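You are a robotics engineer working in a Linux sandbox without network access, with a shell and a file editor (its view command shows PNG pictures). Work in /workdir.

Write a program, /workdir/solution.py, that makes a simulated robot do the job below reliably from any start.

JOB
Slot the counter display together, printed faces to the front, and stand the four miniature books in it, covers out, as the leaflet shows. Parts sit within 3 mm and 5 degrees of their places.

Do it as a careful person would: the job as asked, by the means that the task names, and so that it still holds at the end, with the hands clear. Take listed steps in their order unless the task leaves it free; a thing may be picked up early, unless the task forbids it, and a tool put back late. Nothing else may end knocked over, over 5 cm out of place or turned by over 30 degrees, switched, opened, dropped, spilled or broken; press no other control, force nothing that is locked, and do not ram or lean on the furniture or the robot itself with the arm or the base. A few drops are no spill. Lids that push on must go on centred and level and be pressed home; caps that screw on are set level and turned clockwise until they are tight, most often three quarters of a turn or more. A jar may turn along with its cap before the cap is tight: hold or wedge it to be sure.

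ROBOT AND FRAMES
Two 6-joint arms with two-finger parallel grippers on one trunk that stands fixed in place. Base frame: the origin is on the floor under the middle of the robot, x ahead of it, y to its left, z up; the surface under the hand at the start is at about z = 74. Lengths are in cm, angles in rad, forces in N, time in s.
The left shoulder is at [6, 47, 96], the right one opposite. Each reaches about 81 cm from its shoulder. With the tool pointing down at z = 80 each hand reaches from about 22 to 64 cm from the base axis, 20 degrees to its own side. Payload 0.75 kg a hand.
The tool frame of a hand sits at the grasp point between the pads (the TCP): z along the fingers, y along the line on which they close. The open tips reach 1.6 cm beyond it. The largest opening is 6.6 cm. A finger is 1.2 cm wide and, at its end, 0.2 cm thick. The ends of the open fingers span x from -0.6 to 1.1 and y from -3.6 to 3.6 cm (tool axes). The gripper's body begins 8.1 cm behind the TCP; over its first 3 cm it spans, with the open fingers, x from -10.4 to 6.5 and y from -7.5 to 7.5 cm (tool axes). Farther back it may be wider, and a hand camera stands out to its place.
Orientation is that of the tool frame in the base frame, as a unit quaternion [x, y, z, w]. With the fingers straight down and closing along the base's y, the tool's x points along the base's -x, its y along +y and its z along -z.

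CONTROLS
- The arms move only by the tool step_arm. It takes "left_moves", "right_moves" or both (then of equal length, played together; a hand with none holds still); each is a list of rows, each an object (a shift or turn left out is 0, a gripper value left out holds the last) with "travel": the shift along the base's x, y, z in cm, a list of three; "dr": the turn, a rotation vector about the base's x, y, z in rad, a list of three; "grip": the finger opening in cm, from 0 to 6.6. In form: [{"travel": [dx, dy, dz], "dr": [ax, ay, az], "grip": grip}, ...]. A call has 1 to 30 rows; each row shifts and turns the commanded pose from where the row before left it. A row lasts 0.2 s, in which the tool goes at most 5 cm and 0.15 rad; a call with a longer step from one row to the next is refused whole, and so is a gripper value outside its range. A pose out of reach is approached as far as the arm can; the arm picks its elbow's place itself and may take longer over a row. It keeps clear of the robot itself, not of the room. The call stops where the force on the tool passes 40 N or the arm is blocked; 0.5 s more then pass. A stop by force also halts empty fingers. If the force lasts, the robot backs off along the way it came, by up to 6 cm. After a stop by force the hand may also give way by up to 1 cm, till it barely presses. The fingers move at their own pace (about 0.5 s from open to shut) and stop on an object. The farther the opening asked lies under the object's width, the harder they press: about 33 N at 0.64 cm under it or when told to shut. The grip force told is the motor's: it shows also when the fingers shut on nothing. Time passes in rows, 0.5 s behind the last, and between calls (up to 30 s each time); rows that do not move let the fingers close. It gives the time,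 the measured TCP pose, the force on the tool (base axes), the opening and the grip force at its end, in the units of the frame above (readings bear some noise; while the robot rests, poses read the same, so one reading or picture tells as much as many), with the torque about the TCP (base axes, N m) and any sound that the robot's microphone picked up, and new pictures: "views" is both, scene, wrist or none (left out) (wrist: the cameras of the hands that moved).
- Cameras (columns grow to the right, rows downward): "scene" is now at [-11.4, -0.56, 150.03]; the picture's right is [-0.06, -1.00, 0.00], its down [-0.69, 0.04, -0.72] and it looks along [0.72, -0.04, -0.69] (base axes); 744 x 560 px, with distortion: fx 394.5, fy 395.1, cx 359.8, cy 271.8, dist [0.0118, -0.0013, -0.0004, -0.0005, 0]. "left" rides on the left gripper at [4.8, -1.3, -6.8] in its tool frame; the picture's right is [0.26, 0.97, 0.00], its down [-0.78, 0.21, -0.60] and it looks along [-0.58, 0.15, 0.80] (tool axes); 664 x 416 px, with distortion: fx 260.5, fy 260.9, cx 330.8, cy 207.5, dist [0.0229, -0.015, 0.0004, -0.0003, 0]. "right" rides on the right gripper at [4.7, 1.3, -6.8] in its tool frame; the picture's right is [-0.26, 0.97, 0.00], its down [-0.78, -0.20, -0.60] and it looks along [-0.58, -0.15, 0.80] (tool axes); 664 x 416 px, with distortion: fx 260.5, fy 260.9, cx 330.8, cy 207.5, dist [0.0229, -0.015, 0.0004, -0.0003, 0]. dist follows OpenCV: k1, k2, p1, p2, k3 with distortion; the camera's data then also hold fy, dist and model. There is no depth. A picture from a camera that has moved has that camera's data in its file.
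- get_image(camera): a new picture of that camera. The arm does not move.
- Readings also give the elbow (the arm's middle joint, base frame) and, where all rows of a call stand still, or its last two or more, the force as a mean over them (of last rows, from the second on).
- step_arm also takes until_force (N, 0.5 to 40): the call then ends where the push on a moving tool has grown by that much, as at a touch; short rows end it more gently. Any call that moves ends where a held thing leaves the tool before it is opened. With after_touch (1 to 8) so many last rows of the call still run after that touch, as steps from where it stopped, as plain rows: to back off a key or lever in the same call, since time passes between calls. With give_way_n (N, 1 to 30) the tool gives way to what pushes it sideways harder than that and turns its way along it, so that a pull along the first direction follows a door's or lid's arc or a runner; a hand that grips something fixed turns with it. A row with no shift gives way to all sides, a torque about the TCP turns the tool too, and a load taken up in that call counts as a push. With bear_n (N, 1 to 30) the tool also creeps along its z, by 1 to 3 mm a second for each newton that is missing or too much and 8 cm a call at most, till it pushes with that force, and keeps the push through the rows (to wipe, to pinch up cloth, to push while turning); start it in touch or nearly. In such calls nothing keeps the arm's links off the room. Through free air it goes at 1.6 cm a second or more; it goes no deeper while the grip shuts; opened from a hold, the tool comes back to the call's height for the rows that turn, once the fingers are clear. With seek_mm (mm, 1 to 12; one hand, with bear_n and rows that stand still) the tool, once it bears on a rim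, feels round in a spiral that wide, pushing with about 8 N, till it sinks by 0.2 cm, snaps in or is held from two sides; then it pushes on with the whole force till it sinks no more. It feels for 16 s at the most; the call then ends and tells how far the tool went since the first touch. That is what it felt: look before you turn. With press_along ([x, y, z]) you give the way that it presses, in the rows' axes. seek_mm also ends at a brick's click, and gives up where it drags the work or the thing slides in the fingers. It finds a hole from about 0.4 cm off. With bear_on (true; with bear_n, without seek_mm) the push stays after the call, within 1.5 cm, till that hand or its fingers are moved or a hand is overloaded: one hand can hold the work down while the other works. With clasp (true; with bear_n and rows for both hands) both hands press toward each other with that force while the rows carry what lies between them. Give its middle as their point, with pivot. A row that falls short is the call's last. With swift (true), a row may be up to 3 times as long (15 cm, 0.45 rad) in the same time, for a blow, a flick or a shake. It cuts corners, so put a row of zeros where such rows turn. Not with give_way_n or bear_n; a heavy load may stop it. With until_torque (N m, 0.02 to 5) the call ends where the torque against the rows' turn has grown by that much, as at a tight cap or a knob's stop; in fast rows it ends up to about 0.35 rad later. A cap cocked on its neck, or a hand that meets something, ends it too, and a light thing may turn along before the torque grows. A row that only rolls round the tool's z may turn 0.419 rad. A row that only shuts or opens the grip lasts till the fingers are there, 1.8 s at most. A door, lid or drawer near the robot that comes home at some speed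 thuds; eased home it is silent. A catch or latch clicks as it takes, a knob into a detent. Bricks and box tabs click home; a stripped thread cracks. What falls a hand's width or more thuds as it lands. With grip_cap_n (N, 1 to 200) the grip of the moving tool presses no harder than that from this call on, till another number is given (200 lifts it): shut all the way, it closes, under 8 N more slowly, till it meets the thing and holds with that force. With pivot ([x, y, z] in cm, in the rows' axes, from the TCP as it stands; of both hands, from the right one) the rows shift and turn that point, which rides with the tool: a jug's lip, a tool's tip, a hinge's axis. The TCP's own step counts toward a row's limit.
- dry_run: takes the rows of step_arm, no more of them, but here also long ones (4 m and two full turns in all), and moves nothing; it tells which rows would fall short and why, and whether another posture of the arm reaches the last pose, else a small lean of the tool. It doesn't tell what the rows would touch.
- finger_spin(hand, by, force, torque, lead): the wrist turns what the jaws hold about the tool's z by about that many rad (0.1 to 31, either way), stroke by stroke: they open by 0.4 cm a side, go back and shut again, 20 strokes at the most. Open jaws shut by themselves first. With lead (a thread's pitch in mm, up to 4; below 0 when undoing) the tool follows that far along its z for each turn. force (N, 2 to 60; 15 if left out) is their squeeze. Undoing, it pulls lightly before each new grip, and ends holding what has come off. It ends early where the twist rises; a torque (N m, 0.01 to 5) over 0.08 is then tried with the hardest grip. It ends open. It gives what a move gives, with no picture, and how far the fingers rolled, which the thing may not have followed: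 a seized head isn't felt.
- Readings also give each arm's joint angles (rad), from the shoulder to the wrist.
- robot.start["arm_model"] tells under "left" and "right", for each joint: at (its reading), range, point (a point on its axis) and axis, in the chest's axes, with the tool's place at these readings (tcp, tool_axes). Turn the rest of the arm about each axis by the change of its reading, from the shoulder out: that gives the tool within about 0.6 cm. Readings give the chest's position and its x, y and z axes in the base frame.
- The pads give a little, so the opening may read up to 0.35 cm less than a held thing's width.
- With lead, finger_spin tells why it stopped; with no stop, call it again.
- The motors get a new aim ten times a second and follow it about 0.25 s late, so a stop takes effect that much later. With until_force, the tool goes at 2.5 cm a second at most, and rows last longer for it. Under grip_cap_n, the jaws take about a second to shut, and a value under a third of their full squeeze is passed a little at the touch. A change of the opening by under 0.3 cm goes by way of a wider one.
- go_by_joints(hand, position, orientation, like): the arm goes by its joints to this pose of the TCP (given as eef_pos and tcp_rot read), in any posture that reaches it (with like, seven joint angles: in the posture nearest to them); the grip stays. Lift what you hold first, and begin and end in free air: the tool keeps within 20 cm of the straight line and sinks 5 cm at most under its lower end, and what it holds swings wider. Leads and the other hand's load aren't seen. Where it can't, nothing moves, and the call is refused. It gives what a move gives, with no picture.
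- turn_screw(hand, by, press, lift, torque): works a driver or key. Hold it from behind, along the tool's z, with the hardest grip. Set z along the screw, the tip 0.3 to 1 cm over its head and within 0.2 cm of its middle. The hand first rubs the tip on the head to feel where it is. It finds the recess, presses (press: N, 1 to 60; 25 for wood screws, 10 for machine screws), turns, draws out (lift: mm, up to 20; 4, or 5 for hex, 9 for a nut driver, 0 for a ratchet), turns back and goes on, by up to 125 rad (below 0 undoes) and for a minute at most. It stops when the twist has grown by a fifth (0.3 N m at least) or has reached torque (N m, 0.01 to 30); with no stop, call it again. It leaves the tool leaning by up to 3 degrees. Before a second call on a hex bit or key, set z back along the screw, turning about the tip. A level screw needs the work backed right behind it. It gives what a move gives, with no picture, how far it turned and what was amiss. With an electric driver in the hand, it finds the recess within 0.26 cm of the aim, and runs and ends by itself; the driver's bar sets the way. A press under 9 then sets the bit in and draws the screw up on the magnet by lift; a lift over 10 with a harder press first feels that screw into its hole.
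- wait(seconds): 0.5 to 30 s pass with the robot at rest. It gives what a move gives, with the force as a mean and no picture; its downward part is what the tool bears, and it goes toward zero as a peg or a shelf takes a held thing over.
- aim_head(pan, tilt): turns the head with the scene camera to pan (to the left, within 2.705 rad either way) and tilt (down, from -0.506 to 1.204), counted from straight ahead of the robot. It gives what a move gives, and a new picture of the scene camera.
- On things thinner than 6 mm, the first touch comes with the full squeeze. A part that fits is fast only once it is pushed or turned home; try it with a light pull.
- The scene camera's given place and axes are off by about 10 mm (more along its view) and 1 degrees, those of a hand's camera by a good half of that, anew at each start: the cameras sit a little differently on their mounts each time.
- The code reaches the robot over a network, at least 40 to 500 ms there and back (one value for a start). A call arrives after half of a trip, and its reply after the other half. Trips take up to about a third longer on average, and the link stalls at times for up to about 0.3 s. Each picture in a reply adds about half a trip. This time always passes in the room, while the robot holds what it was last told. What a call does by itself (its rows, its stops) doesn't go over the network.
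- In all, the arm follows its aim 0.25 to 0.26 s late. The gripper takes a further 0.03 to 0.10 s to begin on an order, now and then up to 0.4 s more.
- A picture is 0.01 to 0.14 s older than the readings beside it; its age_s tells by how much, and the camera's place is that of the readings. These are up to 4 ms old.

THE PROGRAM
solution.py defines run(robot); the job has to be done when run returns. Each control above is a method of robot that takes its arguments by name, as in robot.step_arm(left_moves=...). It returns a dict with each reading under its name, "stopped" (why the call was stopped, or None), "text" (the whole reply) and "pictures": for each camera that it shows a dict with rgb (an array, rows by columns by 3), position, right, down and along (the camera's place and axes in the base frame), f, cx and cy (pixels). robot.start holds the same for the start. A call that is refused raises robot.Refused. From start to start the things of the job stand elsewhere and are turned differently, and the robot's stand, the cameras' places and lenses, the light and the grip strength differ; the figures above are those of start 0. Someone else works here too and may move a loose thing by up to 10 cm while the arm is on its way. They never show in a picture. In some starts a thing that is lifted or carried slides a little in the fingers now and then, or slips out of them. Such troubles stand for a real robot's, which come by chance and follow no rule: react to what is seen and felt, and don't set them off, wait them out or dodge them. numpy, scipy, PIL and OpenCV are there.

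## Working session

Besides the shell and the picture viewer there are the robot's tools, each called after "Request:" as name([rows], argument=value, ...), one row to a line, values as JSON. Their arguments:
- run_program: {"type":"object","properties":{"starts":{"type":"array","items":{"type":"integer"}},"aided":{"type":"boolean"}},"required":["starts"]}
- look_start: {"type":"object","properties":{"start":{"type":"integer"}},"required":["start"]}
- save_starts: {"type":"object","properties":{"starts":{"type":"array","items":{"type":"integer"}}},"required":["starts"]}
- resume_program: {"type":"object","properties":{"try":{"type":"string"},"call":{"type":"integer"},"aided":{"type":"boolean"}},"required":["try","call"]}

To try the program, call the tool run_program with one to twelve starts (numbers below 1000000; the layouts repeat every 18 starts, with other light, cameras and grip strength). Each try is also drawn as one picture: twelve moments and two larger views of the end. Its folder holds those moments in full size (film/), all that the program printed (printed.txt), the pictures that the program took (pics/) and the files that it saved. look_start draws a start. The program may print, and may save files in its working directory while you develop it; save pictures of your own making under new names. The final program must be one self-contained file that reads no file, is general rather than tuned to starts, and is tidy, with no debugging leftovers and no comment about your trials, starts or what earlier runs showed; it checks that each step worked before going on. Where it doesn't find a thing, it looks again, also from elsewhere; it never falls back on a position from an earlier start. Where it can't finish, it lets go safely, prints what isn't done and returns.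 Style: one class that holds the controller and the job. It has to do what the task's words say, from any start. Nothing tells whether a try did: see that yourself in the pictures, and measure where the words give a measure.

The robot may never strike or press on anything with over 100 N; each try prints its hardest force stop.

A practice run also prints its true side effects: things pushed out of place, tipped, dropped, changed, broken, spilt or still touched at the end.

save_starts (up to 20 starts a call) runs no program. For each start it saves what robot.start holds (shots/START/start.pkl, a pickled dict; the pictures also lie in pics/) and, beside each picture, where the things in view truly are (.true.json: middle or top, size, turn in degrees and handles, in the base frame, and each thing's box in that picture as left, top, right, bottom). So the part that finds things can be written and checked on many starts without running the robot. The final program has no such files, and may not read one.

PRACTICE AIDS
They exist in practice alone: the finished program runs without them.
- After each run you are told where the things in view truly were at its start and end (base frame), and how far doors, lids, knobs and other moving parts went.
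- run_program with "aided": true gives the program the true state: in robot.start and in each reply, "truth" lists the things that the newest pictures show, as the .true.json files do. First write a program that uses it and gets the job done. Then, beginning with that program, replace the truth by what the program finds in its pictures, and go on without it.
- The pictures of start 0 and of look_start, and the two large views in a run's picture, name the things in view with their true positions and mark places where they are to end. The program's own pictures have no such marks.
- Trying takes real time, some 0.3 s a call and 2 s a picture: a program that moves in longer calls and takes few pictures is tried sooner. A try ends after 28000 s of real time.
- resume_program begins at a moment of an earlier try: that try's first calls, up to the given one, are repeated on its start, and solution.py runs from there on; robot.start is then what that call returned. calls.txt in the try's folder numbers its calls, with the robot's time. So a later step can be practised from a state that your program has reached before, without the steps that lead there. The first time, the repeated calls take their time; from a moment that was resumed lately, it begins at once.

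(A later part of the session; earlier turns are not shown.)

```bash
cd /workdir && cat src/c_fit* src/d_arm* src/e_search* src/f_plan*
```

```text
# ---------------------------------------------------------------- fitting

def frame(pose, parent=None, shape=None):
    return Record(pose=pose, parent=parent, shape=shape)


def lineage(frames, name):
    return [] if name is None else [name] + lineage(frames, frames[name].parent)


def placed(frames, name):
    """The pose of a frame in the base's axes."""
    return np.eye(4) if name is None else placed(frames, frames[name].parent) @ frames[name].pose


def attach(frames, name, parent):
    frames[name].pose = inverse(placed(frames, parent)) @ placed(frames, name)
    frames[name].parent = parent


def slopes_of(frames, view, edges, free):
    """Pixels that each edge point moves along its normal with the free frames."""
    camera = placed(frames, view.camera)
    pull, spots = edge_pull(view, camera, edges.points, edges.normal), carry(camera, edges.points)
    names, owner = np.unique(edges.name, return_inverse=True)
    slopes = [np.zeros((len(pull), 0))]
    for name in free:
        pose = placed(frames, name)
        moved = np.array([name in lineage(frames, other) for other in names], float)[owner]
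        moved -= name in lineage(frames, view.camera)
        slopes += [part @ pose[:3, :3] * moved[:, None] for part in (pull, np.cross(spots - pose[:3, 3], pull))]
    return np.hstack(slopes)


def measure(frames, view, wanted, free, doubt, pitch):
    """Looks for the edges of the wanted things in one picture.

    doubt is a square root of the covariance of the free frames.  Where a hand
    is what is wanted, it is the outline of the camera's own fingers."""
    camera = placed(frames, view.camera)
    if wanted[0] in HANDS:
        edges, scores = finger_edges(view, inverse(frames[view.camera].pose), wanted[0]), finger_scores
    else:
        bodies = {name: (part.shape, inverse(camera) @ placed(frames, name)) for name, part in frames.items() if part.shape}
        edges, scores = visible_edges(view, camera, bodies, wanted, pitch), edge_scores
    if not len(edges.name):
        return None
    slopes = slopes_of(frames, view, edges, free)
    reach = np.clip(2.5 * np.percentile(np.linalg.norm(slopes @ doubt, axis=1), 90) + 3, 4, 80)
    steps = np.arange(-np.ceil(3 * reach / view.aside) - 4, np.ceil(3 * reach / view.aside) + 5) * view.aside / 3
    pixels = project(view, edges.points)[:, None] + steps[:, None] * edges.normal[:, None]
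    score = scores(view, edges, pixels) * within(view, pixels[:, 4:-4], 1)
    places, worth = edge_peaks(view, pixels, steps[4:-4], score)
    _, line, count = np.unique(edges.line, return_inverse=True, return_counts=True)
    return Record(name=edges.name, slopes=slopes, steps=steps[4:-4], score=score, places=places,
                  worth=worth, weight=1 / np.sqrt(1 + count[line] / 4), edges=edges, view=view)


def rough_step(sights, step, offset, doubt, random):
    """Adds to a step, within doubt, what puts most edge points on edges, by ever narrower sampling."""
    rows = [np.abs(sight.slopes @ doubt).max(1) > 0.1 for sight in sights]
    parts = [(sight.slopes[chosen], sight.score[chosen].astype(np.float32), sight.weight[chosen], sight.steps)
             for sight, chosen in zip(sights, rows) if chosen.any()]
    if not parts:
        return step
    _, sizes, modes = np.linalg.svd(np.vstack([part[0] for part in parts]) @ doubt, full_matrices=False)
    modes = modes[sizes / np.sqrt(sum(map(np.sum, rows))) > 0.25]
    if not len(modes):
        return step
    doubt = doubt @ modes.T

    def merit(draws, root):
        total = -0.5 * ((draws + offset @ modes.T) ** 2).sum(1)
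        for slopes, score, weight, steps in parts:
            stride = steps[1] - steps[0]
            blur = np.clip(0.3 * np.median(np.linalg.norm(slopes @ doubt @ root, axis=1)), 0.7, 5) / stride
            wide = cv2.GaussianBlur(cv2.dilate(score, np.ones((1, 2 * int(blur) + 1))), (6 * int(blur) + 3, 1), blur)
            columns = ((slopes @ doubt @ draws.T + (slopes @ step - steps[0])[:, None]) / stride).astype(np.float32)
            lines = np.repeat(np.arange(len(score), dtype=np.float32)[:, None], len(draws), 1)
            total += weight @ cv2.remap(wide, columns, lines, cv2.INTER_LINEAR)
        return total

    ends = [np.zeros(len(modes))]
    for width in (1.4, 0.9, 0.4):
        mean, root = ends[0], np.eye(len(modes)) * width
        for _ in range(3 + len(modes)):
            draws = mean + random.standard_normal((40 + 50 * len(modes), len(modes))) @ root.T
            draws[0] = mean
            best = draws[np.argsort(-merit(draws, root))[:6 + 3 * len(modes)]]
            mean = best[:len(best) // 2].mean(0)
            root = np.linalg.cholesky(0.8 * np.cov(best.T).reshape(len(modes), -1) + 0.2 * root @ root.T)
        ends.append(mean)
    return step + doubt @ ends[np.argmax(merit(np.array(ends), 0 * root))]


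def fine_step(sights, offset, sigma, widths):
    """The least-squares step onto the nearest edges, and its covariance."""
    slopes, places, worth, weight = (np.concatenate([getattr(sight, key) for sight in sights])
                                     for key in ("slopes", "places", "worth", "weight"))
    slopes = slopes * sigma
    step = np.zeros(len(sigma))
    for width in widths:
        share = worth * np.exp(-0.5 * ((places - (slopes @ step)[:, None]) / width) ** 2)
        share /= share.sum(1, keepdims=True) + 0.08
        trust = (share * worth).sum(1) * weight ** 2 / (0.6 * width) ** 2
        aim = (share * places).sum(1) / (share.sum(1) + 1e-9)
        normal = slopes.T @ (slopes * trust[:, None]) + np.eye(len(sigma))
        step = np.linalg.solve(normal, slopes.T @ (trust * aim) - offset)
    return step * sigma, np.linalg.inv(normal) * np.outer(sigma, sigma)


def fit(frames, views, wanted, free, rough=(1.0, 0.4), pitch=7):
    """Moves the free frames till the wanted things lie on their edges in the pictures.

    free gives each frame's standard deviations about its own axes.  The result
    tells for each thing how many edge points should show, and what share does,
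    in all pictures together and in the best one."""
    sigma = np.concatenate([np.maximum(free[name], 1e-6) for name in free])
    first = {name: frames[name].pose for name in free}
    moved, covariance = np.zeros(len(sigma)), np.diag(sigma ** 2)
    random = np.random.default_rng(0)
    stages = list(rough) + [(2.0, 1.6, 1.3, 1.1), (1.2, 1.0, 0.8, 0.8), (0.8, 0.7, 0.7)]
    for stage in stages:
        doubt = np.diag(sigma) * (stage if np.isscalar(stage) else 0)
        sights = [measure(frames, view, wanted, free, doubt, pitch * (1.5 if np.isscalar(stage) else 1)) for view in views]
        sights = [sight for sight in sights if sight]
        if not sights:
            nothing = dict.fromkeys(wanted, 0)
            return Record(count=nothing, share=nothing, best=nothing, sigma=free)
        if np.isscalar(stage):
            step = np.zeros(len(sigma))
            for own in np.arange(len(sigma)).reshape(-1, 6):
                step = rough_step(sights, step, (moved / sigma)[own] * stage, doubt[:, own], random)
        else:
            step, covariance = fine_step(sights, moved / sigma, sigma, stage)
        moved += step
        for name, six in zip(free, moved.reshape(-1, 6)):
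            frames[name].pose = first[name] @ twist(six)
    result = Record(count={}, share={}, best={}, sigma=dict(zip(free, np.sqrt(np.diag(covariance)).reshape(-1, 6))))
    worths = [(sight.worth * (np.abs(sight.places - (sight.slopes @ step)[:, None]) < 1.3)).max(1) for sight in sights]
    for name in wanted:
        counts = np.array([np.sum(sight.name == name) for sight in sights])
        hits = np.array([np.minimum(worth[sight.name == name] / 0.4, 1).sum() for sight, worth in zip(sights, worths)])
        result.count[name], result.share[name] = counts.sum(), hits.sum() / max(counts.sum(), 1)
        result.best[name] = np.max(hits / np.maximum(counts, 25))
    return result


# ---------------------------------------------------------------- arms

MOTORS = [0, 1, 3, 4, 5, 6]


def forward(arm, angles):
    """The tool's poses, and the poses of the six links, for rows of joint angles."""
    angles = np.atleast_2d(angles)
    pose, links = np.eye(4), []
    for axis, point, angle in zip(arm.axes, arm.points, angles.T):
        step = np.tile(np.eye(4), (len(angle), 1, 1))
        step[:, :3, :3] = Rotation.from_rotvec(np.outer(angle, axis)).as_matrix()
        step[:, :3, 3] = point - step[:, :3, :3] @ point
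        pose = pose @ step
        links.append(pose)
    return pose @ arm.tool, links


def make_arm(model, chest):
    """The arm's geometry with all joints at zero."""
    axes = np.array(model["axis"], float)[MOTORS]
    tool = shift(*np.add(model["tcp"], chest))
    tool[:3, :3] = Rotation.from_matrix(np.transpose(model["tool_axes"])).as_matrix()
    arm = Record(axes=axes / np.linalg.norm(axes, axis=1, keepdims=True), tool=tool,
                 points=np.array(model["point"], float)[MOTORS] + chest)
    tools, links = forward(arm, -np.array(model["at"])[MOTORS])
    return Record(tool=tools[0], limits=np.array(model["range"])[MOTORS],
                  axes=np.array([link[0, :3, :3] @ axis for link, axis in zip(links, arm.axes)]),
                  points=np.array([carry(link[0], point) for link, point in zip(links, arm.points)]))


def backward(arm, poses):
    """Joint angles for poses of the tool, and how far (cm) they are from any limit."""
    poses = np.reshape(poses, (-1, 4, 4))
    shoulder, elbow, wrist = arm.points[[1, 2, 4]]
    ahead = np.append((wrist - shoulder)[:2], 0) / np.hypot(*(wrist - shoulder)[:2])
    left = np.cross([0, 0, 1], ahead)
    upper, fore = (complex(part @ ahead, part[2]) for part in (elbow - shoulder, wrist - elbow))
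    to = poses[:, :3] @ np.append(carry(inverse(arm.tool), wrist), 1) - shoulder
    far = np.linalg.norm(to, axis=1)
    bend = -np.arccos(np.clip((far ** 2 - abs(upper) ** 2 - abs(fore) ** 2) / (2 * abs(upper * fore)), -1, 1))
    rise = np.arcsin(to[:, 2] / far) - np.angle(abs(upper) + abs(fore) * np.exp(1j * bend))
    angles = np.zeros((len(poses), 6))
    angles[:, 0] = np.arctan2(to @ left, to @ ahead) * np.sign(arm.axes[0, 2])
    angles[:, 1] = (np.angle(upper) - rise) * np.sign(arm.axes[1] @ left)
    angles[:, 2] = (np.angle(fore / upper) - bend) * np.sign(arm.axes[2] @ left)
    basis = np.c_[np.cross(arm.axes[4], arm.axes[3]), arm.axes[4], arm.axes[3]]
    rest = basis.T @ forward(arm, angles)[1][2][:, :3, :3].transpose(0, 2, 1) @ poses[:, :3, :3] @ arm.tool[:3, :3].T @ basis
    angles[:, 3] = np.arctan2(rest[:, 1, 2], rest[:, 0, 2])
    angles[:, 4] = np.arccos(np.clip(rest[:, 2, 2], -1, 1))
    angles[:, 5] = np.arctan2(rest[:, 2, 1], -rest[:, 2, 0]) * np.sign(arm.axes[5] @ arm.axes[3])
    low = np.maximum(arm.limits[:, 0], [-9, -9, -9, -1.9, 0.2, -9])
    high = np.minimum(arm.limits[:, 1], [9, 9, 9, 1.9, 9, 9])
    room = 25 * np.minimum(angles - low, high - angles).min(1)
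    return angles, np.minimum(room, abs(upper) + abs(fore) - far)


def jacobian(arm, angles):
    """How the tool shifts and turns, in the base's axes, with each joint."""
    tools, links = forward(arm, angles)
    axes = np.array([link[0, :3, :3] @ axis for link, axis in zip(links, arm.axes)])
    points = np.array([carry(link[0], point) for link, point in zip(links, arm.points)])
    return np.vstack([np.cross(axes, tools[0, :3, 3] - points).T, axes.T])


def friction(arm, angles):
    """For rows of angles, what each joint's aim needs against sag, and half the span in which friction holds it."""
    wrist = forward(arm, angles)[1][2][:, :2] @ np.append(arm.points[4], 1)
    lever = np.outer(np.linalg.norm(wrist - arm.points[1, :2], axis=1), [0, 1, 0, 0, 0, 0])
    return (([0, 0, -9, 0, 2, 0] - 0.41 * lever) / 1000,
            np.maximum([2.5, -2.5, 7, 3, 4, 2.5] + 0.36 * lever, 2.5) / 1000)


def difference(pose, other):
    """The shift and turn, in the base's axes, that take the other pose to this one."""
    return np.concatenate([pose[:3, 3] - other[:3, 3], rotvec(pose[:3, :3] @ other[:3, :3].T)])


def displaced(poses, six):
    """Poses shifted, and turned about their own origins, in the base's axes."""
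    poses = np.array(poses)
    poses[..., :3, :3] = twist(six)[:3, :3] @ poses[..., :3, :3]
    poses[..., :3, 3] += six[:3]
    return poses


def line(start, end, pace):
    """Poses along a straight line, its start left out, at most pace (cm) apart."""
    six = difference(end, start)
    count = int(max(np.linalg.norm(six[:3]), 25 * np.linalg.norm(six[3:])) / pace) + 1
    return np.array([displaced(start, six * (step + 1) / count) for step in range(count)])


def limb_boxes(arm, angles):
    """Boxes, as pose and two corners, around the upper arm and the forearm."""
    links = forward(arm, angles)[1]
    boxes = []
    for link, start, end, thick in ((1, 1, 2, 5.0), (2, 2, 4, 3.5)):
        along = arm.points[end] - arm.points[start]
        length = np.linalg.norm(along)
        pose = shift(*arm.points[start])
        pose[:3, :3] = np.c_[along / length, arm.axes[1], np.cross(along / length, arm.axes[1])]
        boxes.append((links[link][0] @ pose, np.array([-3, -4, -thick]), np.array([length + 2, 4, thick])))
    return boxes


def box_corners(box):
    pose, low, high = box
    return carry(pose, corners(*zip(low, high)))


def box_distance(poses, points, box):
    """For each pose, how far points that ride on it stay outside a box; below zero inside."""
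    pose, low, high = box
    local = (inverse(pose)[:3] @ poses).astype(np.float32)
    local[..., 3] -= (low + high) / 2
    spots = local.transpose(1, 0, 2).reshape(-1, 4) @ np.c_[points, np.ones(len(points))].T.astype(np.float32)
    beyond = np.abs(spots.reshape(3, len(poses), -1)) - ((high - low) / 2).astype(np.float32)[:, None, None]
    deepest = beyond.max(0).min(1)
    beyond = np.maximum(beyond, 0, out=beyond)
    return np.sqrt(np.einsum("ipn,ipn->pn", beyond, beyond).min(1)) + np.minimum(deepest, 0)


def box_skin(low, high, pitch):
    """Points all over the faces of a box."""
    points = corners(*(np.linspace(a, b, int((b - a) / pitch) + 2) for a, b in zip(low, high)))
    return points[np.any(np.isclose(points, low) | np.isclose(points, high), axis=1)]


# ---------------------------------------------------------------- searching

def likeness(colours, want):
    """From 0 to 1, how well colours go with an expected one."""
    slack = 0.035 + 0.22 * np.hypot(want[1], want[2])
    return np.exp(-0.5 * (((colours - want) / [0.5, slack, slack]) ** 2).sum(-1))


def paint_map(view, paint, up):
    """For each pixel, what speaks for or against a face with this paint."""
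    if (paint, up) not in view.maps:
        alike = likeness(view.colours, np.array(paint) - [SHADE * (1 - up), 0, 0])
        bare = np.exp(-0.5 * (view.colours[..., 1:] ** 2).sum(2) / 0.035 ** 2)
        worth = 0.35 if paint == PAINTS["pages"] else 1.0
        score = worth * np.minimum(1.5 * alike, 1) - (1 - alike) * (0.2 + 0.8 * bare)
        view.maps[paint, up] = np.pad(np.where(view.hidden, 0, score), 1).astype(np.float32)
    return view.maps[paint, up]


def skin(pieces, count):
    """Points spread over shapes at their poses, with their normals and paints."""
    quads = np.vstack([carry(pose, shape.quads) for shape, pose in pieces])
    normals = np.vstack([shape.normals @ pose[:3, :3].T for shape, pose in pieces])
    paints = np.vstack([shape.paints for shape, _ in pieces])
    areas = np.concatenate([shape.areas for shape, _ in pieces])
    face = np.searchsorted(np.cumsum(areas), (np.arange(count) + 0.5) / count * areas.sum())
    u, v = (np.outer([0.7549, 0.5698], np.arange(count)) % 1)[..., None]
    a, b, c, d = quads[face].transpose(1, 0, 2)
    return (a + u * (b - a)) * (1 - v) + (d + u * (c - d)) * v, normals[face], paints[face]


def colour_match(view, camera, surface, stance, spots):
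    """How well a picture shows a surface's colours, in this stance, at each of the spots."""
    points, normals, paints = surface
    normals, back = normals @ stance[:3, :3].T, inverse(camera)
    kinds, kind = np.unique(np.c_[paints, normals[:, 2] > 0.6], axis=0, return_inverse=True)
    total = np.zeros(len(spots))
    for number, (*paint, up) in enumerate(kinds):
        chosen = (kind.ravel() == number) & (normals[:, 2] > -0.6)
        seen = (carry(back, spots)[:, None] + carry(stance, points[chosen]) @ camera[:3, :3]).astype(np.float32)
        weight = -np.einsum("spi,pi->sp", seen, normals[chosen] @ camera[:3, :3]) / np.linalg.norm(seen, axis=2)
        pixels = seen[..., :2] / np.maximum(seen[..., 2:], 0.1) * view.focal + view.centre + 1.5
        column, row = np.clip(pixels, 0, view.size + 1).astype(int).transpose(2, 0, 1)
        total += (paint_map(view, tuple(paint), up)[row, column] * np.maximum(weight, 0)).sum(1)
    return 4 * total / len(points)


def search(frames, views, pieces, stances, xs, ys, height):
    """The best few places for a group of shapes, as matches and poses.

    Each of the stances is tried all over the ranges of x and y, raised by what
    the function height gives for the ground there."""
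    surface = skin(pieces, 240 * min(len(pieces), 2))
    shape = pieces[0][0]
    pitch = min(1.2, np.sort(shape.high - shape.low)[1] / 8)

    def matches(spots, stances):
        spots[:, 2] = height(spots)
        return np.array([sum(colour_match(view, placed(frames, view.camera), surface, stance, spots) for view in views)
                         for stance in stances]) / len(views)

    spots = corners(np.arange(*xs, 3 * pitch), np.arange(*ys, 3 * pitch), [0])
    spots = spots[np.argsort(-matches(spots, stances[::max(1, len(stances) // 4)]).max(0))[:16]]
    spots = (spots[:, None] + corners([-pitch, 0, pitch], [-pitch, 0, pitch], [0])).reshape(-1, 3)
    match = matches(spots, stances)
    best = []
    for stance, spot in zip(*np.unravel_index(np.argsort(-match, axis=None)[:400], match.shape)):
        pose = shift(*spots[spot]) @ stances[stance]
        box = carry(pose, corners(*zip(shape.low, shape.high)))
        if len(best) < 4 and all(np.linalg.norm(box[:, None] - other, axis=2).min(1).max() > 2 * pitch for *_, other in best):
            best.append((match[stance, spot], pose, box))
    return [entry[:2] for entry in best]


def facing_vote(frames, view, name):
    """Above zero where a thing's marks show it as it is, below where it is half a turn off."""
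    camera = placed(frames, view.camera)
    bodies = {key: (part.shape, inverse(camera) @ placed(frames, key)) for key, part in frames.items() if part.shape}
    spots, normal, *paints = frames[name].shape.marks
    vote = 0.0
    for sign, pose in ((1, bodies[name][1]), (-1, bodies[name][1] @ turn(z=180))):
        points = carry(pose, spots)
        pixels = project(view, points)
        open_by = -(pose[:3, :3] @ normal) @ points.T / (points ** 2).sum(1) * view.focal[0]
        shown = (within(view, pixels, 3) & (points[:, 2] > 2) & (open_by > 1.2)
                 & (lookup(view.hidden, pixels[:, None])[:, 0] == 0))
        if shown.any():
            points, pixels = points[shown], pixels[shown]
            clear = cast(bodies.values(), camera, points / points[:, 2:])[0] > points[:, 2] - 0.1
            colours = lookup(view.colours, pixels[:, None])[:, 0]
            first, second = (np.linalg.norm((colours - tone(paint, 0)) * [LIGHT, 1, 1], axis=1) for paint in paints)
            leaning = (second - first) / (first + second)
            vote += sign * (leaning * clear * np.minimum(open_by[shown] / 3, 2)).sum() / len(spots)
    return vote


# ---------------------------------------------------------------- the display

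DOWN = turn(y=180)
TIP = 1.73
SIDES = ("left side", "right side")
CROSSES = ("back", "middle", "lip")
CARDS = SIDES + CROSSES + ("header",)
HOLDERS = ("cross holder", "side holder")
STANDS = HOLDERS + ("plinth",)
RANGES = {"cross holder": (-60, 0), "side holder": (-5, 52), "plinth": (-40, 40)}
ORDER = SIDES + ("step",) + CROSSES + ("header",) + BOOKS

# Where the cards wait, in their holder's axes.
RACKS = {
    "left side": ("side holder", shift(3.5, 6, BOARD) @ turn(z=90)),
    "right side": ("side holder", shift(-3.5, 6, BOARD) @ turn(z=90)),
    "lip": ("cross holder", shift(0, -13, BOARD)),
    "header": ("cross holder", shift(0, 0.5, BOARD)),
    "middle": ("cross holder", shift(0, 6.8, BOARD)),
    "back": ("cross holder", shift(0, 12.2, BOARD)),
}
SHELF = shift(0, -6.5, BOARD)

# Where the leaflet puts each part, in the plinth's axes.
SEATS = {
    "left side": shift(-7.5, 0, 0.6) @ turn(z=90), "right side": shift(7.5, 0, 0.6) @ turn(z=90),
    "step": shift(0, 1.5, 2), "back": shift(0, 3.8, 2), "middle": shift(0, -0.8, 2), "lip": shift(0, -4.58, 2),
    "header": shift(0, 3.8, 17),
    "red": shift(-3.6, 1.5, 8), "green": shift(3.6, 1.5, 8),
    "yellow": shift(-3.6, -2.67, 2), "blue": shift(3.6, -2.67, 2),
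}

# The heights over its seat at which each part comes to a narrow place.
GATES = {"left side": (1.4,), "right side": (1.4,), "step": (14.0,),
         "back": (14.0, 8.5, 5.45), "middle": (7.95, 6.0, 4.55, 3.4), "lip": (3.6, 1.8),
         "header": (2.0,), "red": (2.8,), "green": (2.8,), "yellow": (3.6,), "blue": (3.6,)}

# How closely each part is lined up before it goes in, along and across.
SLACKS = {**dict.fromkeys(SIDES, (0.13, 0.08)), "step": (0.1, 0.12), **dict.fromkeys(CROSSES, (0.11, 0.09)),
          "header": (0.15, 0.07), **dict.fromkeys(BOOKS, (0.15, 0.2))}

# How high over its seat a part may be let go, where the hand has no room lower down.
DROPS = {"middle": 1.5}

# The fingers' opening for taking each part, and for letting it go.
OPENINGS = {**dict.fromkeys(CARDS, (2.2, 1.2)), **dict.fromkeys(SIDES, (2.2, 2.2)),
            **dict.fromkeys(BOOKS, (6.6, 6.35)), "step": (6.2, 5.0)}
APPROACH = 5.0
LIFT = shift(z=2.8)
WORK_YAW = -148
SUPPORT = 6.5

# How far poses may be off before a picture is looked at.
HAND_DOUBT = spread(0.25, 0.25, 0.25, 0.6, 0.6, 0.6)
STAND_DOUBT = spread(0.35, 0.35, 0.01, 0.03, 0.03, 1.3)
SMALL_DOUBT = spread(0.4, 0.4, 0.02, 0.1, 0.1, 4)
RACK_DOUBT = spread(0.3, 0.06, 0.02, 2.5, 0.1, 0.5)
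SEAT_DOUBT = spread(0.01, 0.01, 0.01, 0.3, 0.05, 0.05)
NUDGE_DOUBT = spread(0.05, 0.05, 0.01, 0.05, 0.05, 0.7)
LEANING_DOUBT = spread(0.03, 0.02, 0.02, 1.5, 0.1, 0.1)
LANDING_DOUBT = spread(0.12, 0.05, 0.7, 1.5, 1.0, 0.3)
HOLD_DOUBT = spread(0.25, 0.05, 0.25, 1.5, 2.5, 1.5)
CLAMP_DOUBT = spread(0.25, 0.02, 0.25, 0.5, 2.5, 0.5)


def pinch(tip, tilt, flip, lean=0.0, across=0.0):
    """The tool's pose on a part, with the fingertips at tip.

    The fingers close along the part's y, turned by across about z.  tilt takes
    the hand to the side in the fingers' plane, and lean takes it out of that plane."""
    return shift(*tip) @ turn(z=across) @ turn(x=lean) @ turn(y=tilt) @ DOWN @ turn(z=180 * flip) @ shift(z=-TIP)


def grasps(name, shape, tilts=(25, 30, 35, 45, 55), sink=1.25):
    """The ways to hold a part, each with its cost, the tool's pose for taking it and that for carrying it.

    tilts and sink are those of the fingers on a book.  A card that is taken with
    a lean straightens up between the fingers.  The header is best held with the
    camera on its printed side."""
    top = shape.high[2]
    if name in SIDES:
        ways = [(abs(tilt) / 25, (3.2 - tilt / 80, 0, 11.2), tilt, 0, 0) for tilt in range(-50, 11, 10)]
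    elif name in BOOKS:
        ways = [(abs(tilt - tilts[2]) / 20, (0, 0, top - sink), tilt, 0, -90) for tilt in tilts]
    elif name == "step":
        ways = [(tilt / 25 + abs(x) / 3 + 2.3 - depth, (x, 0, top - depth), tilt, 0, 0)
                for tilt in (0, 10, 20, 30) for x in (2, 0, -2, -4) for depth in (2.3, 1.6)]
    else:
        ways = [(tilt / 30 + abs(x) / 3 + lean / 3, (x, 0, top - (2.2 if top > 10 and lean < 6 else 1.4)), tilt, lean, 0)
                for tilt in (0, 10, 20, 30, 45, 60) for x in (0, -3, 3, 6) for lean in ((0, 5, 10, 15) if top > 8 else (0,))]
    flips = (0.7, 0.0) if name == "header" else (0.0, 0.33)
    return sorted([(cost + flips[flip], pinch(tip, tilt, flip, lean, across), pinch(tip, tilt, flip, 0, across))
                   for cost, tip, tilt, lean, across in ways for flip in (0, 1)], key=lambda way: way[0])


def finger_skin(gap):
    """Points along the fingers' edges, in the tool's axes."""
    points = []
    for sign in (1, -1):
        blade, root = finger_points(gap, sign)
        share = np.linspace(0, 1, 7)[:, None, None]
        points += [(blade[:4] * (1 - share) + blade[[4, 6, 5, 7]] * share).reshape(-1, 3), root]
    return np.vstack(points)


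HAND_SKIN = np.vstack([box_skin(low, high, 2.2) for low, high in HAND_BOXES])


def clearance(poses, points, boxes, floor=TABLE_Z, most=4.0):
    """For each pose, how near points that ride on it come to the boxes or the floor."""
    poses = np.reshape(poses, (-1, 4, 4))
    middle = (points.min(0) + points.max(0)) / 2
    radius = np.linalg.norm(points - middle, axis=1).max()
    least = np.minimum((poses[:, 2, :3] @ points.T).min(1) + poses[:, 2, 3] - floor, most)
    if not boxes:
        return least
    places, lows, highs = map(np.array, zip(*boxes))
    local = (poses[:, :3] @ np.append(middle, 1) - places[:, None, :3, 3]) @ places[:, :3, :3]
    bounds = np.linalg.norm(local - np.clip(local, lows[:, None], highs[:, None]), axis=2) - radius
    for number in np.argsort(bounds.min(1)):
        near = bounds[number] < least
        if near.any():
            least[near] = np.minimum(least[near], box_distance(poses[near], points, boxes[number]))
    return least


def forearm_room(arm, angles, boxes):
    """For rows of angles, how near the forearm comes to the boxes."""
    return clearance(forward(arm, angles)[1][2], np.linspace(arm.points[2], arm.points[4], 8), boxes, most=7.5) - 3.5


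def joint_line(arm, start, end, pace):
    """Joint angles along a straight line in joint space, eased at both ends, its start left out."""
    poses = forward(arm, np.linspace(start, end, 7))[0]
    steps = np.abs([difference(b, a) for a, b in zip(poses, poses[1:])])
    length = 6 * max(np.linalg.norm(steps[:, :3], axis=1).max(), 28 * np.linalg.norm(steps[:, 3:], axis=1).max())
    count = int(max(length, 20 * np.abs(end - start).max()) / pace) + 3
    speeds = np.minimum(np.minimum(np.arange(count), np.arange(count)[::-1]) * 0.4 + 0.3, 1)
    return start + np.outer(np.cumsum(speeds) / speeds.sum(), end - start)
```

```bash
cd /workdir && cat src/g_core*
```

```text
# ---------------------------------------------------------------- the robot at work

# The least step that each joint makes reliably from rest (rad), and the way (cm) that gets them all sliding.
LEAST_STEP = np.array([1.3, 7, 7, 7, 7, 6]) / 1000
RUN_UP = 1.5
OPEN = 6.6

# The robot's platform and the pedestals of its arms.
BODY = [(np.eye(4), *box) for box in np.array([[(-40, -70, 0), (17.5, 70, 82.5)],
                                               [(-2, 39, 0), (14, 55, 100)], [(-2, -55, 0), (14, -39, 100)]])]


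class Assembler:
    """Drives the two arms and does the job.  A step that fails raises RuntimeError."""

    def __init__(self, robot):
        self.robot = robot
        self.shapes = make_shapes()
        self.frames, self.hands, self.lenses, self.whites, self.front = {}, {}, {}, {}, 27.0
        self.votes = dict.fromkeys(("plinth",) + BOOKS, 0.0)
        self.done, self.gone, self.tries, self.grasps_used, self.setbacks = [], set(), Counter(), Counter(), 0
        start = robot.start
        for name in HANDS:
            angles = np.array(start[name + "_joint angles"])[MOTORS]
            arm = make_arm(start["arm_model"][name], start["chest position"])
            self.hands[name] = Record(
                name=name, eye=name + " eye", hold=name + " hold", side=1 if name == "left" else -1, arm=arm, held=None, errand=None,
                aim=angles + friction(arm, angles)[0][0], sag=np.zeros(6), repeats=0, offsets=np.zeros(9), rest=np.zeros(6),
                doubt=np.diag(np.append(np.array([0.7, 0.8, 0.9, 1.4, 1.6, 1.8]) * DEG, [0.2] * 3) ** 2))
            read = shift(*start[name + "_eef_pos"])
            read[:3, :3] = Rotation.from_quat(start[name + "_tcp_rot"]).as_matrix()
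            self.frames[name] = frame(read)
            self.frames[name + " eye"] = frame(inverse(read) @ camera_pose(start["pictures"][name]), name)
            self.frames[name + " hold"] = frame(np.eye(4), name)
        self.note(start)

    # ------------------------------------------------------------ where the hands are

    def other(self, hand):
        return self.hands["right" if hand.name == "left" else "left"]

    def note(self, reply):
        """Takes over the readings of a reply."""
        for hand in self.hands.values():
            hand.angles = np.array(reply[hand.name + "_joint angles"])[MOTORS]
            hand.gap = reply[hand.name + "_finger_gap"]
            self.frames[hand.name].pose = self.tool_at(hand, hand.angles)[0]
        return reply

    def pose(self, name):
        return placed(self.frames, name)

    def tool_at(self, hand, angles):
        """Where the tool truly is when the joints read these angles."""
        return displaced(forward(hand.arm, angles + hand.offsets[:6])[0], hand.rest + np.append(hand.offsets[6:], [0] * 3))

    def angles_for(self, hand, poses):
        angles, room = backward(hand.arm, displaced(poses, -hand.rest - np.append(hand.offsets[6:], [0] * 3)))
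        return angles - hand.offsets[:6], room

    def learn_offsets(self, hand, sigma):
        """Explains the tool's pose, as a picture gave it, by offsets of the joints and the shoulder."""
        seen, hand.rest = self.frames[hand.name].pose, np.zeros(6)
        slopes = np.c_[jacobian(hand.arm, hand.angles), np.eye(6, 3)]
        noise = np.diag(spread(0.15, 0.15, 0.15, 0.35, 0.35, 0.35) ** 2 + np.repeat(sigma.reshape(2, 3).max(1), 3) ** 2)
        gain = hand.doubt @ slopes.T @ np.linalg.inv(slopes @ hand.doubt @ slopes.T + noise)
        hand.offsets = hand.offsets + gain @ difference(seen, self.tool_at(hand, hand.angles)[0])
        hand.doubt = 1.03 * (hand.doubt - gain @ slopes @ hand.doubt)
        hand.rest = difference(seen, self.tool_at(hand, hand.angles)[0])

    # ------------------------------------------------------------ moving

    def play(self, hand, path, gap=None, free=True):
        """Takes the joints through these angles, aiming past them by their friction and sag.

        In free air, the sag is learnt anew from where the joints come to rest."""
        path = np.array([hand.angles, *path])
        sags, spans = friction(hand.arm, path)
        slack, run = np.clip((hand.aim - path[0] - sags[0] - hand.sag) / spans[0], -1, 1), np.zeros(6)
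        aims = [hand.aim]
        for step, angles, sag, span in zip(np.diff(path, axis=0), path[1:], sags[1:], spans[1:]):
            run = np.where(step * run < 0, 0, run) + step
            slack = np.clip(slack + step / 0.001, -1, 1) * (run != 0)
            aims.append(angles + sag + hand.sag + slack * span)
        self.send(hand, aims, gap)
        if free:
            hand.repeats = hand.repeats + 1 if np.abs(path[-1] - path[0]).max() < 0.1 else 0
            slid = (np.maximum(np.abs(run), np.abs(path[-1] - path[0])) > LEAST_STEP) & (slack != 0)
            gain = (0.5, 0.8, 0.5, 0.35)[min(hand.repeats, 3)] * slid
            hand.sag = np.clip(hand.sag + gain * (path[-1] - hand.angles), -3 * spans[-1], 3 * spans[-1])

    def reckon_aim(self, hand, lag):
        """Corrects the record of the arm's aim where, in free air, the joints lag by more than sag can explain."""
        span = 1.5 * friction(hand.arm, hand.angles)[1][0]
        sag = np.clip(lag, -span, span)
        hand.aim, hand.sag = hand.aim - lag + sag, np.where(sag == lag, hand.sag, sag)

    def send(self, hand, aims, gap=None):
        poses = forward(hand.arm, aims)[0]
        rows = []
        for six in map(difference, poses[1:], poses):
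            count = int(max(np.linalg.norm(six[:3]) / 4.8, np.linalg.norm(six[3:]) / 0.145)) + 1
            row = {"travel": (six[:3] / count).tolist(), "dr": (six[3:] / count).tolist()}
            rows += [row if gap is None else dict(row, grip=gap)] * count
        hand.aim = aims[-1]
        for first in range(0, len(rows), 30):
            reply = self.note(self.robot.step_arm(**{hand.name + "_moves": rows[first:first + 30]}))
            if why := reply["stopped"] or next((key for key in reply if "out of reach" in key), None):
                hand.aim = self.slack_aim(hand)
                raise RuntimeError(f"the {hand.name} arm was stopped: {why}")

    def set_gap(self, hand, gap):
        self.note(self.robot.step_arm(**{hand.name + "_moves": [{"grip": gap}]}))

    def slack_aim(self, hand):
        """The aim at which the arm stays where it is and presses on nothing."""
        return hand.angles + friction(hand.arm, hand.angles)[0][0] + hand.sag

    def path_for(self, hand, poses):
        angles, room = self.angles_for(hand, poses)
        if room.min() < -0.1 or np.abs(np.diff([hand.angles, *angles], axis=0)).max() > 1.0:
            raise RuntimeError(f"the {hand.name} hand cannot reach")
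        return angles

    def slide(self, hand, pose, pace=1.0, gap=None, free=True):
        """Moves the tool along a straight line, by pace (cm) a row, and ends gently."""
        poses = line(self.pose(hand.name), pose, pace)
        last = poses[-2] if len(poses) > 1 else self.pose(hand.name)
        self.play(hand, self.path_for(hand, [*poses[:-1], displaced(last, 0.7 * difference(pose, last)), pose]), gap, free)

    def stroke(self, hand, start, end, point=(0, 0, TIP), free=True):
        """Draws the tool back to start, and takes it to end at an even pace.

        Only joints that slide all the way stop where they should.  So those with
        little to do are left where they stick, and the others make up for it at
        a point of the tool."""
        plain = self.path_for(hand, [start, *line(start, end, 0.28)])
        slopes = jacobian(hand.arm, plain[-1])
        slopes[:3] += np.cross(slopes[3:].T, end[:3, :3] @ point).T
        slopes *= np.array([1, 1, 0.7, 4, 4, 7])[:, None]
        idle = np.abs(plain[-1] - plain[0]) < 0.0013 * len(plain)
        stuck, path = np.zeros(6, bool), plain
        for joints in ([1, 2, 3, 4, 5], [0]):
            stuck[joints] = (idle & (np.abs(path[-1] - hand.angles) < LEAST_STEP * (1 if free else 1.6)))[joints]
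            path = np.where(stuck, hand.angles, plain)
            live = slopes[:, ~stuck]
            path[:, ~stuck] -= (path - plain) @ slopes.T @ live @ np.linalg.inv(live.T @ live + 60 * np.eye(live.shape[1]))
        back = np.linspace(hand.angles, path[0], 2 + int(np.linalg.norm(difference(start, self.pose(hand.name))[:3]) / 0.8))
        self.play(hand, [*back[1:], *path, *path[-1:].repeat(0 if free else 2, 0)], free=free)

    def wiggle(self, hand, point, radius, sink=0.0):
        """Swings a point of the tool twice round a level circle by the wrist alone, while the arm pushes down."""
        tool = shift(z=-sink) @ forward(hand.arm, hand.aim)[0][0]
        wrist = carry(tool @ inverse(hand.arm.tool), hand.arm.points[4])
        lever = carry(tool, point) - wrist
        phases = np.arange(10) * 2 * np.pi / 5
        turns = np.cross([0, 0, 1], np.c_[np.cos(phases), np.sin(phases), 0 * phases]) * radius / lever[2]
        poses = [shift(*wrist) @ twist([0, 0, 0, *by]) @ shift(*-wrist) @ tool for by in turns]
        self.send(hand, [hand.aim, *backward(hand.arm, poses + [tool] * 3)[0]])

    def miss(self, hand, pose, points, axes):
        """How far points of the tool are from where they would be at this pose, along these axes."""
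        return np.abs((carry(self.pose(hand.name), points) - carry(pose, points)) @ axes[:3, :3]).max(0)

    def settle(self, hand, start, end, slack, points=((0, 0, TIP),), axes=None):
        """Repeats a stroke till it leaves points of the tool within slack of where they belong."""
        for _ in range(4):
            self.stroke(hand, start, end, np.mean(points, 0))
            miss = self.miss(hand, end, points, end if axes is None else axes)
            if np.all(miss <= slack):
                return
        if miss.max() > 0.9:
            raise RuntimeError(f"something is in the {hand.name} hand's way")

    # ------------------------------------------------------------ planning

    def boxes(self, names):
        return [(self.pose(name), low, high) for name in names for low, high in self.frames[name].shape.boxes]

    def things(self, *but):
        """The names of what stands about, apart from what is held."""
        held = [hand.held for hand in self.hands.values()]
        return [name for name, part in self.frames.items() if part.shape and name not in held + list(but)]

    def arm_boxes(self, hand, angles=None):
        angles = hand.angles if angles is None else angles
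        tool, wide = self.tool_at(hand, angles)[0], hand.gap / 2
        fingers = [((-1.7, -wide - 1.5, -2.5), (1.7, wide + 1.5, TIP)), ((-2.7, -wide - 3, -8.1), (3, wide + 3, -2.5))]
        boxes = [(tool, *np.array(box)) for box in [*HAND_BOXES, *fingers]] + limb_boxes(hand.arm, angles)
        if hand.held:
            part = tool @ inverse(self.pose(hand.name)) @ self.pose(hand.held)
            boxes.append((part, self.shapes[hand.held].low, self.shapes[hand.held].high))
        return boxes

    def room_along(self, hand, angles, boxes):
        """How near the hand, its load and its forearm come to the boxes at each row of angles."""
        tools, parts = self.tool_at(hand, angles), [HAND_SKIN, finger_skin(hand.gap)]
        if hand.held:
            parts.append(carry(inverse(self.pose(hand.name)) @ self.pose(hand.held), self.shapes[hand.held].rim))
        return np.minimum.reduce([clearance(tools, points, boxes) for points in parts] + [forearm_room(hand.arm, angles, boxes)])

    def stops(self, hand, angles):
        """Joint angles around these, mostly higher and nearer to the shoulder, that a route may go by."""
        tool = self.tool_at(hand, angles)[0]
        home = np.append(hand.arm.points[1, :2] - tool[:2, 3], 0)
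        home /= np.linalg.norm(home)
        moves = [[0, 0, up] + home * back for up, back in ((4, 0), (9, 0), (15, 0), (5, 4), (10, 5), (15, 7), (20, 12), (8, 12))]
        moves += [-tool[:3, 2] * back for back in (4, 9)]
        poses = [shift(*move) @ tool for move in moves]
        for six in np.random.default_rng(self.setbacks).standard_normal((50, 6)) * spread(7, 7, 6, 15, 15, 20):
            poses.append(displaced(tool, six + np.append(4 * home + [0, 0, 10], [0, 0, 0])))
        angles, room = self.angles_for(hand, poses)
        return angles[room > 1.5]

    def route(self, hand, goal):
        """A path of joint angles to the goal that keeps clear of everything, or None."""
        boxes = self.boxes(self.things()) + self.arm_boxes(self.other(hand)) + BODY
        ends = np.array([hand.angles, goal])
        tight, spots = self.room_along(hand, ends, boxes), self.tool_at(hand, ends)[:, :3, 3]

        def clear(angles):
            away = np.linalg.norm(self.tool_at(hand, angles)[:, None, :3, 3] - spots, axis=2)
            return self.room_along(hand, angles, boxes) >= np.minimum((tight - 0.25 + 0.2 * away).min(1), 2.4)

        if tight[1] < 0.2:
            return None
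        nodes = np.vstack([self.stops(hand, ends[0]), self.stops(hand, goal), [0.3, -0.35, 1.5, 0, 1.5, ends[:, 5].mean()]])
        nodes = np.vstack([ends, nodes[clear(nodes)]])
        lengths = np.linalg.norm((nodes[:, None] - nodes) * [4, 4, 3, 1, 1.5, 1], axis=2) + 0.15
        checked = np.zeros(lengths.shape, bool)
        for _ in range(500):
            onward, way = dijkstra(lengths, indices=1, return_predecessors=True)[1], [0]
            while way[-1] > 1 or len(way) == 1:
                way.append(onward[way[-1]])
            if way[-1] < 0:
                break
            legs = list(zip(way, way[1:]))
            for a, b in sorted(legs, key=min):
                checked[a, b] = checked[a, b] or clear(joint_line(hand.arm, nodes[a], nodes[b], 1.5)).all()
                if not checked[a, b]:
                    lengths[a, b] = lengths[b, a] = 0
                    break
            else:
                return np.vstack([joint_line(hand.arm, nodes[a], nodes[b], 2.4 if hand.held else 3.6) for a, b in legs])
        return None

    def travel(self, hand, pose, gap=None, make_room=True):
        """Takes the tool to a pose through free air.  The other hand gives way if it has to."""
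        angles, room = self.angles_for(hand, pose)
        if room[0] < 0:
            raise RuntimeError(f"the {hand.name} hand cannot reach")
        path = self.route(hand, angles[0])
        if path is None and make_room and not self.other(hand).held:
            self.park(self.other(hand), False)
            path = self.route(hand, angles[0])
        if path is None:
            raise RuntimeError(f"the {hand.name} hand finds no free way")
        meant = path[-1] + hand.sag
        self.play(hand, path, gap)
        self.reckon_aim(hand, meant - hand.angles)

    def park(self, hand, make_room=True):
        """Takes a hand out to the side, from where it looks at the table's middle."""
        pose = shift(32, 38 * hand.side, 101) @ turn(z=-62 * hand.side) @ turn(y=-33) @ DOWN
        if np.abs(difference(pose, self.pose(hand.name))[:3]).max() > 2:
            self.travel(hand, pose, OPEN, make_room)

    # ------------------------------------------------------------ looking

    def mask(self, view, camera, own=None, tools=None):
        """Marks where the robot hides things in a view."""
        hulls = []
        for hand in self.hands.values():
            tool, angles = (tools or {}).get(hand.name, (self.pose(hand.name), hand.angles))
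            hulls += [carry(tool, part) for sign in (1, -1) for part in finger_points(hand.gap, sign)]
            if hand.name != own:
                hulls += [box_corners(box) for box in [(tool, *box) for box in HAND_BOXES] + limb_boxes(hand.arm, angles)]
        view.hidden = cv2.dilate(hull_mask(view, [carry(inverse(camera), hull) for hull in hulls]), np.ones((7, 7)))

    def look(self, *cameras):
        views = []
        for camera in cameras:
            picture = self.robot.get_image(camera=camera)["pictures"][camera]
            if camera not in self.whites:
                self.whites[camera] = table_white(picture)
            view = develop(picture, self.whites[camera])
            view.front = self.front
            if camera == "scene":
                view.camera, view.aside = camera, 1.5
                self.frames.setdefault(camera, frame(camera_pose(picture)))
            else:
                view.camera, view.aside, view.gap = camera + " eye", 2.0, self.hands[camera].gap
            self.mask(view, self.pose(view.camera), camera)
            self.lenses[camera] = Record(size=view.size, focal=view.focal, centre=view.centre, dist=view.dist)
            views.append(view)
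        return views

    def mover(self, name):
        """The frame by which a thing is moved in a fit: its own, or for a held one that between the fingertips."""
        return next((hand.hold for hand in self.hands.values() if hand.held == name), name)

    def doubt(self, name):
        """How far a thing may be from where it was last seen.  The sides are free to lean till the back ties them."""
        parent = self.frames[name].parent
        if self.mover(name) != name:
            return HOLD_DOUBT if name in CARDS else CLAMP_DOUBT
        if name in self.done:
            return NUDGE_DOUBT if name not in CARDS else SEAT_DOUBT if "back" in self.done else LEANING_DOUBT
        if name in CARDS and parent:
            return RACK_DOUBT if parent in HOLDERS else LANDING_DOUBT
        return STAND_DOUBT if name in STANDS else SMALL_DOUBT

    def borne_out(self, name, result):
        """Whether a fit found enough of a thing's edges.

        A card may also be vouched for by what it stands in, and the step, which is
        as pale as the table, by the one picture that shows it best."""
        parent = self.frames[name].parent
        if name == "step" and parent is None and result.best[name] > 0.58:
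            return True
        need = (0.36 if name in CARDS or parent else 0.4 if name == "plinth" else 0.5) * 0.9 ** min(self.setbacks, 3)
        group = [other for other in self.group(parent) if other in result.count] if parent in STANDS else [name]
        together = np.average([result.share[other] for other in group], weights=[result.count[other] + 1 for other in group])
        return result.count[name] >= 10 and result.share[name] >= (0.6 * need if name in CARDS and together > 0.45 else need)

    def refit(self, views, names, others=(), scale=1.0):
        """Fits the hands that took the views, and these things, to the pictures, and tells which things show.

        The others only help to place the cameras.  Where the first of the things
        is not borne out, nothing is changed."""
        free = {}
        for view in views:
            if view.camera == "scene":
                free["scene"] = HAND_DOUBT / 2
            else:
                free[self.frames[view.camera].parent] = HAND_DOUBT
        cameras, movers = list(free), {name: self.mover(name) for name in [*names, *others]}
        for name in sorted(movers, key=lambda name: len(lineage(self.frames, name))):
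            free[movers[name]] = self.doubt(name) * (1 if name in self.done or movers[name] in CARDS else scale)
        before = {name: self.frames[name].pose for name in free}
        result = fit(self.frames, views, list(movers), free)
        result.shown = [name for name in movers if self.borne_out(name, result)]
        kept = cameras + [movers[name] for name in names if name in result.shown or name in STANDS] if names[0] in result.shown else []
        votes = {name: [facing_vote(self.frames, view, name) for view in views] for name in result.shown
                 if kept and name in self.votes and self.frames[name].parent is None and not (name == "plinth" and self.done)}
        for name in free:
            if name not in kept:
                self.frames[name].pose = before[name]
            elif name in HANDS:
                self.learn_offsets(self.hands[name], result.sigma[name])
        for name in self.done if kept else ():
            if name in CARDS and result.count.get(name, 0) >= 60:
                (self.gone.add if result.share[name] < 0.16 else self.gone.discard)(name)
        for name, cast_votes in votes.items():
            self.votes[name] += np.dot(cast_votes, np.abs(cast_votes))
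            if self.votes[name] < 0:
                self.frames[name].pose = self.frames[name].pose @ turn(z=180)
                self.votes[name] *= -1
        return result

    def group(self, name):
        """A thing and all that stands in it."""
        return [name] + [other for other, part in self.frames.items() if part.parent == name]

    def ground(self, spots, *but):
        """The height of the table, or of a holder's board, at these spots."""
        heights = np.full(len(spots), TABLE_Z)
        for holder in HOLDERS:
            if holder in self.frames and holder not in but:
                inside = np.abs(carry(inverse(self.pose(holder)), spots))[:, :2] < self.shapes[holder].high[:2]
                heights[inside.all(1)] += BOARD
        return heights

    def find(self, name, views, xs=(24, 68), ys=(-60, 52)):
        """Searches the views for a thing that stands upright, and tells whether it is there."""
        self.frames.setdefault(name, frame(np.eye(4), None, self.shapes[name]))
        for card, (holder, pose) in RACKS.items():
            if holder == name:
                self.frames.setdefault(card, frame(pose, holder, self.shapes[card]))
        group = self.group(name)
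        pieces = [(self.shapes[part], inverse(self.pose(name)) @ self.pose(part)) for part in group]
        yaws = np.arange(-130, -49, 5) if name in HOLDERS else np.arange(0, 180 if len(group) == 1 and name not in BOOKS else 360, 12)
        found = search(self.frames, views, pieces, np.array([turn(z=yaw) for yaw in yaws]), xs, ys,
                       lambda spots: self.ground(spots, name))
        boxes = self.boxes([other for other in self.things(*group) if other in RACKS])
        first, best = {part: self.frames[part].pose for part in group}, (0.55, None)
        for match, pose in found:
            if match < 0.6 * found[0][0] or clearance(shift(z=0.5) @ pose, self.shapes[name].rim, boxes)[0] < 0:
                continue
            self.frames[name].pose = pose
            free = {part: self.doubt(part) * (2.5 if part == name else 1) for part in group}
            free[name][2:5] = 0
            result = fit(self.frames, views, group, free)
            merit = result.share[name] + 0.5 * match
            if result.count[name] >= 8 and merit > best[0]:
                best = merit, {part: self.frames[part].pose for part in group}
            for part in group:
                self.frames[part].pose = first[part]
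        for part, pose in (best[1] or {}).items():
            self.frames[part].pose = pose
        if name in self.votes and len(group) == 1:
            self.votes[name] = 0.0
        return best[1] is not None

    def share_seen(self, hand, angles, points):
        """What share of the points a hand's camera would see at these joint angles."""
        tool, lens = self.tool_at(hand, angles)[0], self.lenses[hand.name]
        camera = tool @ self.frames[hand.eye].pose
        self.mask(lens, camera, hand.name, {hand.name: (tool, angles)})
        seen = carry(inverse(camera), points)
        bodies = [(self.frames[name].shape, inverse(camera) @ self.pose(name)) for name in self.things()]
        pixels = project(lens, seen)
        return np.mean(within(lens, pixels, 12) & (lookup(lens.hidden, pixels[:, None])[:, 0] == 0)
                       & (cast(bodies, camera, seen / seen[:, 2:])[0] > seen[:, 2] - 1))

    def watch(self, hand, points, azimuth, elevation=38, distance=23, busy=()):
        """Takes a hand to where its camera sees these points, as nearly as may be from the given side.

        busy are joint angles that the other arm is going to pass through."""
        other, eye, middle = self.other(hand), self.frames[hand.eye].pose, np.mean(points, 0)
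        sight = eye[:3, :3] @ [0, -0.16, 0.987]
        upright = np.eye(4)
        upright[:3, :3] = Rotation.align_vectors([[0, 0, -1], [0, 1, 0]], [sight, [0, 1, 0]], [100, 1])[0].as_matrix()
        ways = np.array(list(product(range(-100, 101, 20), (-12, 0, 12, 24), range(-160, 161, 40), (0, 4, 9, 15))))
        costs = np.abs(ways) @ [1 / 22, 1 / 12, 1 / 90, 1 / 5]
        poses = np.tile(shift(*middle), (len(ways), 1, 1))
        poses[:, :3, :3] = Rotation.from_euler("ZYZ", ways[:, :3] + [azimuth + 180, elevation - 90, 0], degrees=True).as_matrix()
        poses = poses @ upright
        poses[:, :3, 3] -= np.einsum("nij,nj->ni", poses[:, :3, :3], eye[:3, 3] + np.outer(distance + ways[:, 3], sight))
        angles, room = self.angles_for(hand, poses)
        fixed = self.boxes(self.things()) + BODY
        moving = [box for row in [other.angles, *busy] for box in self.arm_boxes(other, row)] if len(busy) else []
        order = np.array([number for number in np.argsort(costs) if room[number] > 1.5], int)
        best, least, tried = None, np.inf, 0
        for chosen in np.array_split(order, len(order) // 30 + 1):
            if not len(chosen) or costs[chosen[0]] > least or tried > 30:
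                break
            free = np.minimum(self.room_along(hand, angles[chosen], fixed) + 0.5, self.room_along(hand, angles[chosen], moving))
            for number in chosen[free > 3]:
                if costs[number] < least:
                    tried += 1
                    cost = costs[number] + 7 * (1 - self.share_seen(hand, angles[number], points))
                    if cost < least:
                        best, least = poses[number], cost
        if best is None:
            raise RuntimeError(f"the {hand.name} hand finds no place to look from")
        if np.abs(difference(best, self.pose(hand.name)) * [1, 1, 1, 20, 20, 20]).max() > 2:
            self.travel(hand, best, OPEN)
```

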